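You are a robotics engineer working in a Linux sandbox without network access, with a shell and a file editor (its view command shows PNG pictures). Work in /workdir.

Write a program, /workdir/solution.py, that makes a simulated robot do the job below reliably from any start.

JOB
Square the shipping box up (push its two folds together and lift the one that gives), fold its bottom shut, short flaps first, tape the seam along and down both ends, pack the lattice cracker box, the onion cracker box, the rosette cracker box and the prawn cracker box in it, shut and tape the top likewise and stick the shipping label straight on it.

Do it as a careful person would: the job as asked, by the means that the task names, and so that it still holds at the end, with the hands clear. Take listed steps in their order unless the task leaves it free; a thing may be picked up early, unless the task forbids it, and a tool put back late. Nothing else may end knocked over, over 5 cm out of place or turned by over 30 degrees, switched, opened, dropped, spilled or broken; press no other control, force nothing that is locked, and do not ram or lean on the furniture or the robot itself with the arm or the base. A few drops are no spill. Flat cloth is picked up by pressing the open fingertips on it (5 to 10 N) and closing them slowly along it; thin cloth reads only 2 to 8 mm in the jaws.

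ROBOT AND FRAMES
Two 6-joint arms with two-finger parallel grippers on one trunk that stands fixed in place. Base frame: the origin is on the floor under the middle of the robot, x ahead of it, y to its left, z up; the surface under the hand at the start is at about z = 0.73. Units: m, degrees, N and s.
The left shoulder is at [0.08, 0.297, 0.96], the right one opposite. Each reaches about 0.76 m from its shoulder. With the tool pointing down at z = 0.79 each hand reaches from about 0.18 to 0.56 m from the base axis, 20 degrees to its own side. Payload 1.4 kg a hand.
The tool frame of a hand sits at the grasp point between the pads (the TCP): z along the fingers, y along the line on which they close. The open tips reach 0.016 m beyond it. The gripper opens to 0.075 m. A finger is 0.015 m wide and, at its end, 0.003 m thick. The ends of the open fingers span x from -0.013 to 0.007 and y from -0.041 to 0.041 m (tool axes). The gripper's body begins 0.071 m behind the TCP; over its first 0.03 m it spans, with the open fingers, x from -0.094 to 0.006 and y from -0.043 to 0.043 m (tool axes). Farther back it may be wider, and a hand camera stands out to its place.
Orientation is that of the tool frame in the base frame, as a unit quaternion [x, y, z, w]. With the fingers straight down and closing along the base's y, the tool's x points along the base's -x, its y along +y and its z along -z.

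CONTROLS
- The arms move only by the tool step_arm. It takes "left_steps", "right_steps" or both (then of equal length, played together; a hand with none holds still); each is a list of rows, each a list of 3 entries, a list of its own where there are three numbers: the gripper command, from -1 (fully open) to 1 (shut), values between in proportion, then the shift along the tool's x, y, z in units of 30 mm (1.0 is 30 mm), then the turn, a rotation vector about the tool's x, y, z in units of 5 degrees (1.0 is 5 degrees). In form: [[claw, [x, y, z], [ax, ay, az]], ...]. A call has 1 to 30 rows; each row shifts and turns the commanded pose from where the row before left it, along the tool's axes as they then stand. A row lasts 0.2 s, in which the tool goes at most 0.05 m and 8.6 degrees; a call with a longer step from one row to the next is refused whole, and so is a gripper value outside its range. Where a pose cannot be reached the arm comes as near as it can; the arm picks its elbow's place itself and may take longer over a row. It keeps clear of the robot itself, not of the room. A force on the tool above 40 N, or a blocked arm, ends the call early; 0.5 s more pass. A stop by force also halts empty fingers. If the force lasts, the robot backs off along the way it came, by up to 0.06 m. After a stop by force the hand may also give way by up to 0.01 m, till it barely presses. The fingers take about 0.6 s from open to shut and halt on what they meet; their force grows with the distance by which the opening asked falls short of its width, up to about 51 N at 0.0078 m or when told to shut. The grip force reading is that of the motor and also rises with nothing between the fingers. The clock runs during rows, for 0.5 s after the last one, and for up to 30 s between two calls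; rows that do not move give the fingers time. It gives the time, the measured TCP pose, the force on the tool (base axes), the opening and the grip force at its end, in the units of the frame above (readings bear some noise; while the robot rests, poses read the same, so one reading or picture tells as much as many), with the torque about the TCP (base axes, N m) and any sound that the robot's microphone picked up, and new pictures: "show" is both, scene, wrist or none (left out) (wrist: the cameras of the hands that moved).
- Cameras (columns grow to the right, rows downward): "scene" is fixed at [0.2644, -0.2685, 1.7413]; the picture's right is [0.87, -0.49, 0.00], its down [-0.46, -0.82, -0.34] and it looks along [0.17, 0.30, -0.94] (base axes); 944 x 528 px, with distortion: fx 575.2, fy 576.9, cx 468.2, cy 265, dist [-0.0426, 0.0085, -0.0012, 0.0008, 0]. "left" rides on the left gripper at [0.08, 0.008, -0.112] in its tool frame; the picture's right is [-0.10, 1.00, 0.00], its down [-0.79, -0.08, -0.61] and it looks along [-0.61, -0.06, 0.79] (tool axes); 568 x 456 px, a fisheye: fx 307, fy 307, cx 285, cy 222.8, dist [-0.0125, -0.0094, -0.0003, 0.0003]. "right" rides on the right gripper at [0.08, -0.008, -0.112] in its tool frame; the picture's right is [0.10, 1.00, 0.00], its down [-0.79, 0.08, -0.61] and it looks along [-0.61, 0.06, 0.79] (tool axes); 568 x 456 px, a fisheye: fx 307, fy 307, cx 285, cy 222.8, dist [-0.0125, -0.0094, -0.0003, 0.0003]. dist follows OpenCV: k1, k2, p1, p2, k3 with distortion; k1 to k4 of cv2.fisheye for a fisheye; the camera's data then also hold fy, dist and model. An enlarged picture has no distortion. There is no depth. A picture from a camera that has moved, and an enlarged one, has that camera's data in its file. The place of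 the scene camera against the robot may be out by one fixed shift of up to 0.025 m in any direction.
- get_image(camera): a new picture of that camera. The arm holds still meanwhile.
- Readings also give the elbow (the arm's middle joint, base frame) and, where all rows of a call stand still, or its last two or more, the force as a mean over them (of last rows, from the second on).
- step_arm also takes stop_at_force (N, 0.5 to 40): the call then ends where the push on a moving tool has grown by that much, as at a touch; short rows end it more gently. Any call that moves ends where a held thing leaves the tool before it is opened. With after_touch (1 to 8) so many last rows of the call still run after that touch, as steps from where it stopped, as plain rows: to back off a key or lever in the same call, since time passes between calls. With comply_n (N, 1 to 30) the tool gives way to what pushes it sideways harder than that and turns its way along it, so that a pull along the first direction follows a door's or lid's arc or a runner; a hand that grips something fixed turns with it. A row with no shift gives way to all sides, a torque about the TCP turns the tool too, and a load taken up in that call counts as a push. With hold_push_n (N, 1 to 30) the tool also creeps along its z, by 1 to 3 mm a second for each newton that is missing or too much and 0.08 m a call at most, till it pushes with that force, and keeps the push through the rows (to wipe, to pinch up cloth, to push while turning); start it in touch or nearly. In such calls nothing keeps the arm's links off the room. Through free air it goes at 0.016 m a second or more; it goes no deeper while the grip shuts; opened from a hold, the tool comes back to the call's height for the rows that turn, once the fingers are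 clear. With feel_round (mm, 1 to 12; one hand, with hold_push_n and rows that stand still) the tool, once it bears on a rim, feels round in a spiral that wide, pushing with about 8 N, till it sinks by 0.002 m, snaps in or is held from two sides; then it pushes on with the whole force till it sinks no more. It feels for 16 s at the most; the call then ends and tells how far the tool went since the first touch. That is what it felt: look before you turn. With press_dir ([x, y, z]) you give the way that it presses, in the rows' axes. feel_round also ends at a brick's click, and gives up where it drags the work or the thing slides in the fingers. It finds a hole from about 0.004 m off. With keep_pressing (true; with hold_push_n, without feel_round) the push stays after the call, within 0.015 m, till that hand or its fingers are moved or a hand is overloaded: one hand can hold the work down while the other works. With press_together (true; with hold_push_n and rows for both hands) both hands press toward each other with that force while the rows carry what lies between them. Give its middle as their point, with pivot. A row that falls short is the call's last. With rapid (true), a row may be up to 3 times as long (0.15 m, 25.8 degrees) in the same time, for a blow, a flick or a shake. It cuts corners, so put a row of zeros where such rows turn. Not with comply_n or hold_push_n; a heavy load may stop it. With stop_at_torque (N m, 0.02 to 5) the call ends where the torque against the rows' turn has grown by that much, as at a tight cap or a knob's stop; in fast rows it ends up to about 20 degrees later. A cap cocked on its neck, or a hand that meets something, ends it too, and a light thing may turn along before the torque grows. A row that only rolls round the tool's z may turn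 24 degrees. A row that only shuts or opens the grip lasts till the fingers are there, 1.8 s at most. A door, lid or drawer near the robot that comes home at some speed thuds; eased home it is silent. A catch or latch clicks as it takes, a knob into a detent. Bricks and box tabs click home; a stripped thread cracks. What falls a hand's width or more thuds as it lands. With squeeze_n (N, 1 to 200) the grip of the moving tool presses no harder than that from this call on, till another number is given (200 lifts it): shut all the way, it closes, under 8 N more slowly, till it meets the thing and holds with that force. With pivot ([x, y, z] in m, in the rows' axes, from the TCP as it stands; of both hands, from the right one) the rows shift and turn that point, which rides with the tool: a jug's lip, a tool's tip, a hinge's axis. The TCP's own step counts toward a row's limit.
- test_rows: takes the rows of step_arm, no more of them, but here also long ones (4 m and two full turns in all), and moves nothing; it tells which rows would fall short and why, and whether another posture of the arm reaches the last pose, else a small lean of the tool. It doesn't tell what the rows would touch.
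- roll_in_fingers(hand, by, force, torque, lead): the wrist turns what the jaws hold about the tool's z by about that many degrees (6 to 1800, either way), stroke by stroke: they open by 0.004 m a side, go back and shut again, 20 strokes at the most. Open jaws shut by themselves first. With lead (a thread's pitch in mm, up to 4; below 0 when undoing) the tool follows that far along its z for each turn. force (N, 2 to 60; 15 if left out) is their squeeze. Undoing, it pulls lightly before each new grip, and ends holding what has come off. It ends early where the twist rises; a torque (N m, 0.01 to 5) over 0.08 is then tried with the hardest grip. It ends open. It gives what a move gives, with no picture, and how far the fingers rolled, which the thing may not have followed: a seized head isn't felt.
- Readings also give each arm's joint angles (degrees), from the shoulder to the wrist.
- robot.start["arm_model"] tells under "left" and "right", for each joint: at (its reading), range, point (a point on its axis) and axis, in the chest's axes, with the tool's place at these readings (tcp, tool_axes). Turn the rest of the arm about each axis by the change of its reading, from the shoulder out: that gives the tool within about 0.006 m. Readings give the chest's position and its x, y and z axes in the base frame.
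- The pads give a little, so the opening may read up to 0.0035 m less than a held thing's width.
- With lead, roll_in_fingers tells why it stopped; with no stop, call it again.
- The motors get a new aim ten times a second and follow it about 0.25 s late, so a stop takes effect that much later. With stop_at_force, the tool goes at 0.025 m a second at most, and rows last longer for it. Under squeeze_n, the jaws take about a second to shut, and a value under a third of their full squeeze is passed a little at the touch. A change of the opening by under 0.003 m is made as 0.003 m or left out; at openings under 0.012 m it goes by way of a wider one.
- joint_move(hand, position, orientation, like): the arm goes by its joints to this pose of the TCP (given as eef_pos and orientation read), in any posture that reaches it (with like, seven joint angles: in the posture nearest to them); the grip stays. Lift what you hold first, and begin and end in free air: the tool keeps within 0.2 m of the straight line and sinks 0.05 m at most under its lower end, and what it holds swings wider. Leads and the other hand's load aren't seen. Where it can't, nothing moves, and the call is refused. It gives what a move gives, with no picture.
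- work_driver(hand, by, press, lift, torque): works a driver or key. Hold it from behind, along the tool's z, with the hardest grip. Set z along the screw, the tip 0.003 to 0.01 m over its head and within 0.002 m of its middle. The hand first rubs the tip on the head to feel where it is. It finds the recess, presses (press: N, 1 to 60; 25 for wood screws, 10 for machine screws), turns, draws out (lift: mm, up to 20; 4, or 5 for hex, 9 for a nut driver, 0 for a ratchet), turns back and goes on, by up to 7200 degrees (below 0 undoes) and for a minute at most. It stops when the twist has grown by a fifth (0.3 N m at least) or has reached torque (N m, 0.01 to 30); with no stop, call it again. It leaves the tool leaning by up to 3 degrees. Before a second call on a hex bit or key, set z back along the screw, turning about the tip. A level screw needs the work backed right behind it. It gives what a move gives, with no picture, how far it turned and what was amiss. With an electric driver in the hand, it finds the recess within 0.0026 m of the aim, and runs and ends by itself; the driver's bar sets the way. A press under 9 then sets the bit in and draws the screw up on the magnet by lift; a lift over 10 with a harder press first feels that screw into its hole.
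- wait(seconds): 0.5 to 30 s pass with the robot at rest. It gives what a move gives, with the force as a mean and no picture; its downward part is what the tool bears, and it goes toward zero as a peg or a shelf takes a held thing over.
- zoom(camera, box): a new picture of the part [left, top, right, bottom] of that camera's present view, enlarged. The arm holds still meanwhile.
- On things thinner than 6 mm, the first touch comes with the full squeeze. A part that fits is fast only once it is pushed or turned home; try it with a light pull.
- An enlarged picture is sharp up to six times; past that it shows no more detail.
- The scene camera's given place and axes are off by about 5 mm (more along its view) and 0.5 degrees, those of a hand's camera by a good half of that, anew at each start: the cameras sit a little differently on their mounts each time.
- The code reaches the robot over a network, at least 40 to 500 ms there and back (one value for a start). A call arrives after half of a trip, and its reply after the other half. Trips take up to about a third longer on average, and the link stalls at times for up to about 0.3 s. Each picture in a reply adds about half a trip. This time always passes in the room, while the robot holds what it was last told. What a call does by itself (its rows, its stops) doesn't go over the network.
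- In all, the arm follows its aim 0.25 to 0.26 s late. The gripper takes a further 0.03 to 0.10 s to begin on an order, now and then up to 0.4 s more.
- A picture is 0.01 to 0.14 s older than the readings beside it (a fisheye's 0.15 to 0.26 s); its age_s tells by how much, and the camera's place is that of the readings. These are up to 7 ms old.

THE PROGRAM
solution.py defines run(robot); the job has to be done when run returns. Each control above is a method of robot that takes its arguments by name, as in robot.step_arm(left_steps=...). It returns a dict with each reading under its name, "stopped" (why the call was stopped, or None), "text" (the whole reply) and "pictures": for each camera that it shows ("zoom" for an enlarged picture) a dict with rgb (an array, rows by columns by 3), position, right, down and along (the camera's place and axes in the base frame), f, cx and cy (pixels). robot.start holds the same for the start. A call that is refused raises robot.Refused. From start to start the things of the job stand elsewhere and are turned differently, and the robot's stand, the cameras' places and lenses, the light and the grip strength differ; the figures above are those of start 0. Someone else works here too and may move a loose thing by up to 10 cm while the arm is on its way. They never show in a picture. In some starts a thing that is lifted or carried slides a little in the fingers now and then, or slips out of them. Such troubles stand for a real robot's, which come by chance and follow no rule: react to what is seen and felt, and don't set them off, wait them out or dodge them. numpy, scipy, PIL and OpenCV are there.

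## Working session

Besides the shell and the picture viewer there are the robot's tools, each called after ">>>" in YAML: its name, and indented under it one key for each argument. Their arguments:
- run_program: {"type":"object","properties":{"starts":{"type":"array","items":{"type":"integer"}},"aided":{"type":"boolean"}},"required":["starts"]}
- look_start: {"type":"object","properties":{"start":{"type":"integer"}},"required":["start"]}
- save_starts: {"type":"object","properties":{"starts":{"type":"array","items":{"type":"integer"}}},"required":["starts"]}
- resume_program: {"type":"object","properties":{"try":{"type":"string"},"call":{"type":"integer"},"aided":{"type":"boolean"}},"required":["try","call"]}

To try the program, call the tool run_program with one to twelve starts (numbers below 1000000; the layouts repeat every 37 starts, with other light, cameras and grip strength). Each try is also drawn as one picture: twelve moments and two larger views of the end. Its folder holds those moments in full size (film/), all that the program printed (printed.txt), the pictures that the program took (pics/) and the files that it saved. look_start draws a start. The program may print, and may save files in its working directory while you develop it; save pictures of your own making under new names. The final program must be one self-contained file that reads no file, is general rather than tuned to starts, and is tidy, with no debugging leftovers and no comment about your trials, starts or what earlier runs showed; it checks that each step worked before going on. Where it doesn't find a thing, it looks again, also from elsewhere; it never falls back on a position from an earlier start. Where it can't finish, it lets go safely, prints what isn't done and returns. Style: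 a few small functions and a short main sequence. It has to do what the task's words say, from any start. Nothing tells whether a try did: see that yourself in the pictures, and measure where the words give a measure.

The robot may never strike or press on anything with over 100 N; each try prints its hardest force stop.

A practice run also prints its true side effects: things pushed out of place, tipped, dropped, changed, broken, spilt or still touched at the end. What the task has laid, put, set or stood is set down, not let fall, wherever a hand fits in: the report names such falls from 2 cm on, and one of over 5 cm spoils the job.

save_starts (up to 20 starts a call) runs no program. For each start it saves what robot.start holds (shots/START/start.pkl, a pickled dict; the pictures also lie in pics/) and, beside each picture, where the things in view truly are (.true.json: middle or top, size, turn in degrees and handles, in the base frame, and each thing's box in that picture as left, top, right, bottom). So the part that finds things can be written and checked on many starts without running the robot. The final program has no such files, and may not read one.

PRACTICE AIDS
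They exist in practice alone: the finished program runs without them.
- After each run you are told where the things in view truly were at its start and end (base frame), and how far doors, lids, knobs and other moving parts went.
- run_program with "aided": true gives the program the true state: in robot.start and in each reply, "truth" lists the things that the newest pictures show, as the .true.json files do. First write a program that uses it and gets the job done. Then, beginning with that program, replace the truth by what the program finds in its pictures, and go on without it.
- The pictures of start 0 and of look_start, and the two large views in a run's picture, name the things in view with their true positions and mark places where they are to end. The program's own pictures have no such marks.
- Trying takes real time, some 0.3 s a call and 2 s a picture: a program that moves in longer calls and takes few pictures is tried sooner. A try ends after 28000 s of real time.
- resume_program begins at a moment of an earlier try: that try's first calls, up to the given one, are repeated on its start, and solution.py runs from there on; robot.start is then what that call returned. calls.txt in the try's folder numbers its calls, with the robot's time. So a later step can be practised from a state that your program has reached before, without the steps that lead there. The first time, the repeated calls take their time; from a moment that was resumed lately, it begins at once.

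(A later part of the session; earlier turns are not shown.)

```bash
cd /workdir; cat dev/lib0.py dev/kin.py dev/gun.py dev/steps.py
```

```text
import numpy as np, cv2, json, pickle
from scipy.spatial.transform import Rotation as Rot
from PIL import Image
np.set_printoptions(precision=4,suppress=True,linewidth=200)
def unit(v):
    v=np.asarray(v,float); return v/np.linalg.norm(v)
def rot(axis,deg): return Rot.from_rotvec(unit(axis)*np.radians(deg)).as_matrix()
def pose(p,R):
    T=np.eye(4); T[:3,:3]=R; T[:3,3]=p; return T
def frame(z,x):
    z=unit(z); y=unit(np.cross(z,x)); return np.array([np.cross(y,z),y,z]).T
def down(yaw=0,pitch=0):
    return rot([0,0,1],yaw)@rot([0,1,0],-pitch)@np.diag([-1.,1,-1])
def lerp(A,B,s):
    w=Rot.from_matrix(A[:3,:3].T@B[:3,:3]).as_rotvec()
    return pose(A[:3,3]*(1-s)+B[:3,3]*s,A[:3,:3]@Rot.from_rotvec(w*s).as_matrix())
def gap(A,B):
    return np.linalg.norm(A[:3,3]-B[:3,3]),np.degrees(Rot.from_matrix(A[:3,:3].T@B[:3,:3]).magnitude())
def measured(r,h): return pose(r[h+'_eef_pos'],Rot.from_quat(r[h+'_orientation']).as_matrix())
def tr(r,name):
    for t in r.get('truth',[]):
        if t['name']==name: return t
class Bot:
    def __init__(s,robot,resume=None):
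        s.robot=robot; s.r=robot.start; s.hist={}
        if resume:
            H=pickle.load(open(f'/workdir/runs/{resume}/cmds.pkl','rb')); s.hist=H
            t=max(k for k in H if k<=s.r['time']+1e-6); s.cmd,s.grip=H[t]; s.hist={k:v for k,v in H.items() if k<=t}
            s.cmd=dict(s.cmd); s.grip=dict(s.grip)
            s.sc=robot.get_image(camera='scene')['pictures']['scene']; return
        s.sc=robot.get_image(camera='scene')['pictures']['scene']
        s.cmd={h:measured(s.r,h) for h in('left','right')}
        s.grip={h:(-1. if s.r[h+'_grip_width']>0.07 else 1.) for h in('left','right')}
    def T(s,h): return measured(s.r,h)
    def go(s,left=None,right=None,v=0.03,w=6.,gl=None,gr=None,hold=0,**kw):
        paths={h:([p] if isinstance(p,np.ndarray) else list(p)) for h,p in(('left',left),('right',right)) if p is not None}
        for h,g in(('left',gl),('right',gr)):
            if g is not None:
                s.grip[h]=g
                if h not in paths: paths[h]=[s.cmd[h]]*max([1]+[len(p) for p in paths.values()])
        n=len(next(iter(paths.values()))); seq={h:[s.cmd[h]] for h in paths}
        for i in range(n):
            m=1
            for h in paths:
                d,a=gap(seq[h][-1],paths[h][i]); m=max(m,int(np.ceil(d/v-1e-6)),int(np.ceil(a/w-1e-6)))
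            for h in paths:
                A=seq[h][-1]; seq[h]+=[within(h,lerp(A,paths[h][i],(k+1)/m)) for k in range(m)]
        for h in paths: seq[h]+=[seq[h][-1]]*hold
        N=len(seq[h])-1
        for a in range(0,N,30):
            b=min(N,a+30); args={}
            for h in paths:
                rows=[]
                for k in range(a,b):
                    D=np.linalg.inv(seq[h][k])@seq[h][k+1]
                    rows.append([float(s.grip[h]),(D[:3,3]/0.03).tolist(),(np.degrees(Rot.from_matrix(D[:3,:3]).as_rotvec())/5).tolist()])
                args[h+'_steps']=rows
            k2=dict(kw)
            if b<N: k2.pop('show',None)
            s.r=s.robot.step_arm(**args,**k2)
            for h in paths: s.cmd[h]=seq[h][b]
            if s.r['stopped']:
                print('STOPPED',s.r['stopped'])
                for h in paths: s.cmd[h]=s.T(h)
                break
        s.hist[s.r['time']]=(dict(s.cmd),dict(s.grip)); pickle.dump(s.hist,open('cmds.pkl','wb'))
        if 'short' in s.r['text']: print('SHORT',[l for l in s.r['text'].split('\n') if 'short' in l])
        return s.r
    def rep(s,tag=''):
        o=f'{tag} t={s.r["time"]} n={s.robot._n-1}'
        for h in('left','right'):
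            T=s.T(h); e=(T[:3,3]-s.cmd[h][:3,3])*1000; a=np.degrees(Rot.from_matrix(T[:3,:3]@s.cmd[h][:3,:3].T).as_rotvec())
            o+=f'\n   {h[0]} p={T[:3,3].round(3)} e={e.round(1)} a={a.round(1)} F={s.r[h+"_contact_force"]} w={s.r[h+"_grip_width"]} q={np.round(s.r[h+"_joint angles"]).astype(int)[[0,1,3,4,5,6]]}'
        print(o)
import builtins
_log=open('log.txt','w') if __name__!='__main__' or True else None
def print(*a,**k):
    builtins.print(*a,**k,file=_log); _log.flush()
def camR(p): 
    u,_,v=np.linalg.svd(np.array([p['right'],p['down'],p['along']],float).T); return u@v
def project(p,P,R=None,t=None):
    R=camR(p) if R is None else R; t=np.array(p['position']) if t is None else t
    q=(np.atleast_2d(P)-t)@R
    f=p['f']; fy=p.get('fy',f); m=p.get('model')
    if m=='fisheye':
        r=np.hypot(q[:,0],q[:,1])+1e-12; th=np.arctan2(r,q[:,2]); k=p['dist']
        d=th*(1+k[0]*th**2+k[1]*th**4+k[2]*th**6+k[3]*th**8)
        x,y=q[:,0]/r*d,q[:,1]/r*d
    else:
        x,y=q[:,0]/q[:,2],q[:,1]/q[:,2]
        if m=='radial':
            k1,k2,p1,p2,k3=p['dist']; r2=x*x+y*y; s=1+k1*r2+k2*r2**2+k3*r2**3
            x,y=x*s+2*p1*x*y+p2*(r2+2*x*x), y*s+p1*(r2+2*y*y)+2*p2*x*y
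    return np.c_[p['cx']+f*x,p['cy']+fy*y]
def zoomat(b,P,rad,cam='scene'):
    p=b.sc if cam=='scene' else b.robot.get_image(camera=cam)['pictures'][cam]
    H,W=p['rgb'].shape[:2]
    u,v=project(p,P)[0]; k=rad*p['f']/np.linalg.norm(np.array(P)-p['position'])
    hh=min(k,H/2); ww=min(hh*W/H,W/2); u=np.clip(u,ww,W-ww); v=np.clip(v,hh,H-hh)
    r=b.robot.zoom(camera=cam,box=[int(u-ww),int(v-hh),int(u+ww),int(v+hh)])
    return r
LIM=np.array([[-148,148],[-88,118],[2,175],[-88,88],[2,178],[-118,118]],float)
SIDE={'left':1.,'right':-1.}
def fk(h,q,links=False):
    s=SIDE[h]; q=np.asarray(q,float)
    R=rot([0,0,1],-s*q[0]); p=np.array([0.06,0.3*s,0.96])+R@[0.02,0,0]; pts=[p]
    R=R@rot([0,1,0],q[1]); p=p+R@[0,0,0.264]; pts.append(p)
    R=R@rot([0,1,0],q[2]); p=p+R@[-0.06,0,0.245]; pts.append(p)
    R=R@rot([0,1,0],q[3]); p=p+R@[0,0,0.074]; pts.append(p)
    R=R@rot([1,0,0],-s*(q[4]-90))@rot([0,0,1],-s*q[5]); p=p+R@[0.044,0,0.1665]
    return (pose(p,R),pts) if links else pose(p,R)
def ik(h,T):
    s=SIDE[h]; R=T[:3,:3]; W=T[:3,3]-R@[0.044,0,0.1665]-[0.06,0.3*s,0.96]
    az=np.degrees(np.arctan2(W[1],W[0])); A=rot([0,0,1],az); M=A.T@R
    ph=np.arctan2(M[0,2],M[2,2]); ph=ph+2*np.pi*(ph<-np.pi/4)
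    yaw=np.degrees(np.arcsin(np.clip(-M[1,2],-1,1)))
    N=(rot([0,1,0],np.degrees(ph))@rot([1,0,0],yaw)).T@M
    roll=np.degrees(np.arctan2(N[1,0],N[0,0]))
    r=np.hypot(W[0],W[1])-0.02-0.074*np.sin(ph); z=W[2]-0.074*np.cos(ph)
    a,b=0.264,np.hypot(0.06,0.245); c=(r*r+z*z-a*a-b*b)/(2*a*b)
    e=np.arccos(np.clip(c,-1,1)); q2=np.degrees(np.arctan2(r,z)-np.arctan2(b*np.sin(e),a+b*np.cos(e)))
    q3=np.degrees(e+np.arctan2(0.06,0.245))
    q=np.array([-s*az,q2,q3,np.degrees(ph)-q2-q3,90-s*yaw,-s*roll])
    m=min((q-LIM[:,0]).min(),(LIM[:,1]-q).min(),np.degrees(e)-15 if c<1 else -15-100*(c-1))
    return q,m
def joints(r,h): return np.array(r[h+'_joint angles'])[[0,1,3,4,5,6]]
def jpath(h,A,B,n=8):
    qa,qb=ik(h,A)[0],ik(h,B)[0]
    return [fk(h,qa+(qb-qa)*(k+1)/n) for k in range(n-1)]+[B]
def jgo(b,left=None,right=None,**kw):
    a={}
    for h,T in(('left',left),('right',right)):
        if T is not None:
            q,m=ik(h,T)
            if m<0: print('UNREACHABLE',h,q.round(),m)
            a[h]=jpath(h,b.cmd[h],T)
    return b.go(**a,**kw)
def up(T,dz): return pose(T[:3,3]+[0,0,dz],T[:3,:3])
def sh(T,d): return pose(T[:3,3]+d,T[:3,:3])
def tip(p,R,o=(-0.003,0,0.016)): return pose(np.array(p)-R@o,R)
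def boxstate(r):
    o=[]
    for t in r.get('truth',[]):
        if t['name']=='shipping box': o.append(f"box {t['centre']} yaw {t['yaw']} tilt {t['tilt']}")
        elif 'now' in t: o.append(f"{''.join(w[0] for w in t['name'].split()[2:])}={t['now']}")
    return ' '.join(sorted(o))
KP=np.array([80,80,80,10,10,10.])
def jac(h,q):
    T=fk(h,q); J=np.zeros((6,6))
    for i in range(6):
        d=np.zeros(6); d[i]=0.01; U=fk(h,q+d)
        J[:3,i]=(U[:3,3]-T[:3,3])/np.radians(0.01); J[3:,i]=Rot.from_matrix(U[:3,:3]@T[:3,:3].T).as_rotvec()/np.radians(0.01)
    return J
def push(h,T,F,at=None):
    q=ik(h,T)[0]; F=np.array(F,float); M=np.zeros(3) if at is None else np.cross(np.array(at)-T[:3,3],F)
    return fk(h,q+np.degrees(jac(h,q).T@np.r_[F,M]/KP))
def dq(b,h):
    q=joints(b.r,h); d=ik(h,b.cmd[h])[0]-q
    tau=jac(h,q).T@np.r_[b.r[h+'_contact_force'],b.r[h+'_ft_torque']]
    print('   dq',h,d.round(1),'tau',tau.round(2),'kp',(-tau/np.radians(d)).round(0))
def flatframe(r):
    i=tr(r,'shipping box inside'); R=rot([0,0,1],i['yaw'])
    return pose(np.r_[i['top'][:2],0.73]+R@[0.08,0.045,0],R)
def lean(toward,tilt,roll):
    """fingers down, leaning so the tips point toward the heading (deg) by tilt; roll = heading of tool -x"""
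    return rot([np.sin(np.radians(toward)),-np.cos(np.radians(toward)),0],tilt)@down(roll)
def boxframe(r):
    t=tr(r,'shipping box'); return pose([t['centre'][0],t['centre'][1],0.73],rot([0,0,1],t['yaw']))
def boxstate(r):
    o={};s=''
    for t in r.get('truth',[]):
        if t['name']=='shipping box': s=f"box {t['centre']} yaw {t['yaw']} tilt {t['tilt']}"
        elif 'now' in t: o[''.join(w[0] for w in t['name'].split()[2:])]=t['now']
    w=o.get('lw',o.get('rw',180-o.get('bw',np.nan)))
    return f"{s} wall {w} bot(l,r,f,b) {[o.get(k+'bf') for k in 'lrfb']} top {[o.get(k+'tf') for k in 'lrfb']}"
def rep2(b,tag,hs=('left','right')):
    o=f'{tag} t={b.r["time"]}'
    for h in hs:
        T=b.T(h); o+=f' | {h[0]} {T[:3,3].round(3)} e={((T[:3,3]-b.cmd[h][:3,3])*1000).round().astype(int)} F={np.round(b.r[h+"_contact_force"]).astype(int)} w={b.r[h+"_grip_width"]*1000:.0f}'
    print(o+'\n     '+boxstate(b.r))
def sync(b,h,T):
    q=ik(h,T)[0]
    b.r=b.robot.joint_move(hand=h,position=T[:3,3].tolist(),orientation=Rot.from_matrix(T[:3,:3]).as_quat().tolist(),like=[q[0],q[1],0,q[2],q[3],q[4],q[5]]); b.cmd[h]=T

def within(h,T):
    q,m=ik(h,T)
    if m>1: return T
    assert m>-12,('unreachable',h,q.round(),m)
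    print('  clamp',h,q.round(),round(m))
    q[2]=max(q[2],30); return fk(h,np.clip(q,LIM[:,0]+1,LIM[:,1]-1))
def gap2grip(w): return 1-2*w/0.075
ROLLER=np.array([0.229,-0.036,0.0])
def gunframe(r):
    t=tr(r,'red tape gun'); R=rot([0,0,1],t['yaw'])
    return pose(np.r_[t['centre'][:2],0.759]+R@[-0.0934,-0.017,0],R)
def gunat(P,d,beta):
    """gun pose with roller centre at P, travelling along d, handle leading by beta"""
    d=unit(d); Z=np.array([0,0,1.]); c,s=np.cos(np.radians(beta)),np.sin(np.radians(beta))
    g=-Z*c-d*s; n=-d*c+Z*s; R=np.array([g,n,np.cross(g,n)]).T
    return pose(np.array(P)-R@ROLLER,R)
def hd(a): return np.array([np.cos(np.radians(a)),np.sin(np.radians(a)),0])
COM=np.array([0.11,0.005,0.0])
def pushes(h,T,loads):
    q=ik(h,T)[0]; W=np.zeros(6)
    for F,at in loads: W+=np.r_[F,np.cross(np.array(at)-T[:3,3],F)]
    return fk(h,q+np.degrees(jac(h,q).T@W/KP))
def guncmd(G,H,F=(0,0,0)):
    return pushes('right',G@H,[([0,0,5.0],G[:3,:3]@COM+G[:3,3]),(np.array(F,float),G[:3,:3]@ROLLER+G[:3,3])])
def others(r):
    known=('shipping box','cracker','label','leaflet','card')
    return [{k:v for k,v in t.items() if k not in('size','box')} for t in r.get('truth',[]) if not any(k in t['name'] for k in known)]
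def grep(b,H,tag):
    G=b.T('right')@np.linalg.inv(H); t=tr(b.r,'red tape gun')
    print(tag,'t',b.r['time'],'roller',(G[:3,:3]@ROLLER+G[:3,3]).round(3),'g',G[:3,0].round(2),'up',G[:3,2].round(2),'F',b.r['right_contact_force'],'w',b.r['right_grip_width'],t and (t['centre'],t['yaw'],t['tilt']),[o for o in others(b.r) if o['name']!='red tape gun'], b.r.get('sound',''))
H1=pose([0.025,0,-0.004],down(0,40)); H2=pose([0.04,0,-0.004],down(180,-6))
def gunpose(x,y,yaw): return pose([x,y,0.759],rot([0,0,1],yaw))
def grab(b,G,H):
    T=G@H; A=sh(T,-0.07*T[:3,2]); jgo(b,right=up(A,0.04),gr=-1); b.go(right=[A,up(T,0.003)],v=0.02); servo(b,right=T,n=2,tol=0.003)
    b.go(gr=1,hold=3); print('grab',b.r['right_grip_width'],err(b,dict(right=T)))
def setdown(b,G,H):
    b.go(right=[guncmd(up(G,0.03),H),guncmd(up(G,-0.005),H),up(G@H,-0.003)],v=0.012); b.go(gr=-1,hold=3); T=b.T('right'); b.go(right=sh(T,-0.07*T[:3,2]+0.02*Z))
def regrip(b,G,G2):
    grab(b,G,H1); b.go(right=guncmd(up(G,0.05),H1),v=0.012); jgo(b,right=guncmd(up(G2,0.05),H1),w=4); setdown(b,G2,H1); look(b)
    grab(b,G2,H2); b.go(right=guncmd(up(G2,0.15),H2),v=0.012,show='scene')
def roller(b,H=H2):
    G=b.T('right')@np.linalg.inv(H); return G[:3,:3]@ROLLER+G[:3,3]
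Z=np.array([0,0,1.])
def fl(r,n):
    t=tr(r,'shipping box '+n+' flap'); return np.array(t['pivot']),unit(t['axis'])
def rep3(b,tag,hs=('left','right')):
    o=f'{tag} t={b.r["time"]}'
    for h in hs:
        T=b.T(h); o+=f' {h[0]}{T[:3,3].round(3)} F{np.round(b.r[h+"_contact_force"]).astype(int)}'
    s=boxstate(b.r).replace('None','-').replace('(l,r,f,b)','')
    import re; print(o,re.sub(r'(?<=\d)\.\d(?=[,\] ])','',s[s.find('yaw'):]),s[4:s.find('yaw')])
def wall(b):
    for n in('left wall','right wall'):
        t=tr(b.r,'shipping box '+n)
        if t: return t['now']
    t=tr(b.r,'shipping box back wall'); return 180-t['now']
def open_box(b):
    F=flatframe(b.robot.start); yaw=tr(b.robot.start,'shipping box inside')['yaw']
    P=lambda *p: F[:3,:3]@p+F[:3,3]; V=lambda *p: F[:3,:3]@p; u=V(1,0,0)
    RL=lean(yaw,18,yaw+90); RR=lean(yaw+180,14,yaw+90)
    L=tip(P(-0.212,0,0),RL); R=tip(P(0.22,0,0),RR)
    jgo(b,left=up(L,0.06),right=up(R,0.06),gl=1,gr=1)
    b.go(left=up(L,-0.014),right=up(R,-0.014),v=0.015)
    L[:3,3]=b.T('left')[:3,3]; z0=b.T('right')[2,3]; R[2,3]=z0
    pin=lambda f: push('left',L,V(0.9*f,0,-6))
    b.go(left=[pin(0),pin(3)],right=[up(R,0.008),sh(R,V(-0.075,0,0.006))],v=0.012)
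    R[:2,3]=b.T('right')[:2,3]; bias=b.T('right')[2,3]-z0-0.006
    print("z0",L[2,3],z0)
    for hover in(0.007,0.005,0.009,0.003,0.006,0.008):
        for k in range(4):
            C=up(R,hover-bias); b.go(left=[pin(0),pin(3)],right=[sh(C,0.016*u),push('right',C,-4*u)],v=0.012)
            e=b.T('right')[2,3]-z0-hover; bias+=e
            if abs(e)<0.001: break
        R[:2,3]=b.T('right')[:2,3]
        S=[(10,0),(12,0.025),(26,0.03),(24,0.07)]
        b.go(left=[pin(f) for f,z in S],right=[push('right',up(R,z+hover),-f*u) for f,z in S],v=0.008)
        d=(R[:3,3]-b.T('right')[:3,3])@u; print('hover',hover,k,'e %.4f'%e,'in %.3f'%d,'wall',wall(b),b.r['right_contact_force'])
        if d>0.025: break
        b.go(left=[pin(12),pin(3)],right=[push('right',up(R,hover),-12*u),up(R,hover)],v=0.015)
    def arc(a):
        t=np.radians(a); return sh(R,V(0.162*(np.cos(t)-1),0,0.162*np.sin(t)))
    b.go(left=[pin(4)]*2,right=[push('right',arc(a),-4*u) for a in(55,75)],v=0.015); rep3(b,'open')
    b.go(right=[arc(a) for a in(60,45,28)],v=0.02)
    b.go(right=sh(b.cmd['right'],V(0.03,0,0.05)),left=sh(L,V(-0.02,0,0.1)),v=0.015)
    jgo(b,left=pose([0.3,0.25,0.97],down(0,20)),right=pose([0.25,-0.4,0.97],down(0,20)))
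    look(b); rep3(b,'rest'); assert wall(b)>12
def margin(h,Ts): return min(ik(h,T)[1] for T in Ts)
def flapframe(p,ex,ez): return pose(p,frame(ez,ex))

def look(b,cam='scene'):
    r=b.robot.get_image(camera=cam); b.r=dict(b.r); b.r['truth']=r.get('truth',[]); return r['pictures'][cam]

def flaps(b,k='bottom'):
    o=''
    for n in('left','right','front','back'):
        t=tr(b.r,f'shipping box {n} {k} flap')
        if t: o+=f" {n[0]}:{t['pivot']}"
    return o
def wrist(T): return T[:3,3]-T[:3,:3]@[0.044,0,0.1665]
def stand_up(b,at=(0.47,-0.04)):
    h='left'; p,u=fl(b.r,'back bottom'); u=unit([u[0],u[1],0]); v=np.cross(Z,u); psi=40; c=np.radians(30)
    HE=pose([0.04,0,-0.062],rot([0,1,0],-psi)); ez=v*np.cos(c)-Z*np.sin(c)
    T=flapframe(p-0.08*v+0.08*ez,-u,ez)@HE; A=sh(T,-0.045*v+0.008*Z); E=flapframe([*at,0.95],[-1,0,0],[0,0,-1])@HE
    jgo(b,left=up(A,0.08),gl=-0.7); b.go(left=[A,T],v=0.015); rep3(b,'at',[h])
    b.go(left=up(T,0.005),gl=1,hold=5,squeeze_n=6); rep3(b,'pinch',[h]); print(b.r['left_grip_width'])
    U=sh(T,0.12*Z+0.02*v-0.03*u); b.go(left=U,v=0.012); rep3(b,'lift',[h]); print(b.r['left_grip_width'])
    b.go(left=U,hold=3,squeeze_n=200,show='both'); print(b.r['left_grip_width'])
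    M=lerp(U,E,0.45); M[2,3]=E[2,3]+0.01
    b.go(left=M,v=0.015,w=4,show='scene'); rep3(b,'up',[h])
    b.go(left=E,v=0.015,w=5,hold=3,show='scene'); rep3(b,'turned',[h]); print(flaps(b))
    b.go(left=up(E,-0.04),v=0.01,show='both'); rep3(b,'down',[h]); print(flaps(b))
```

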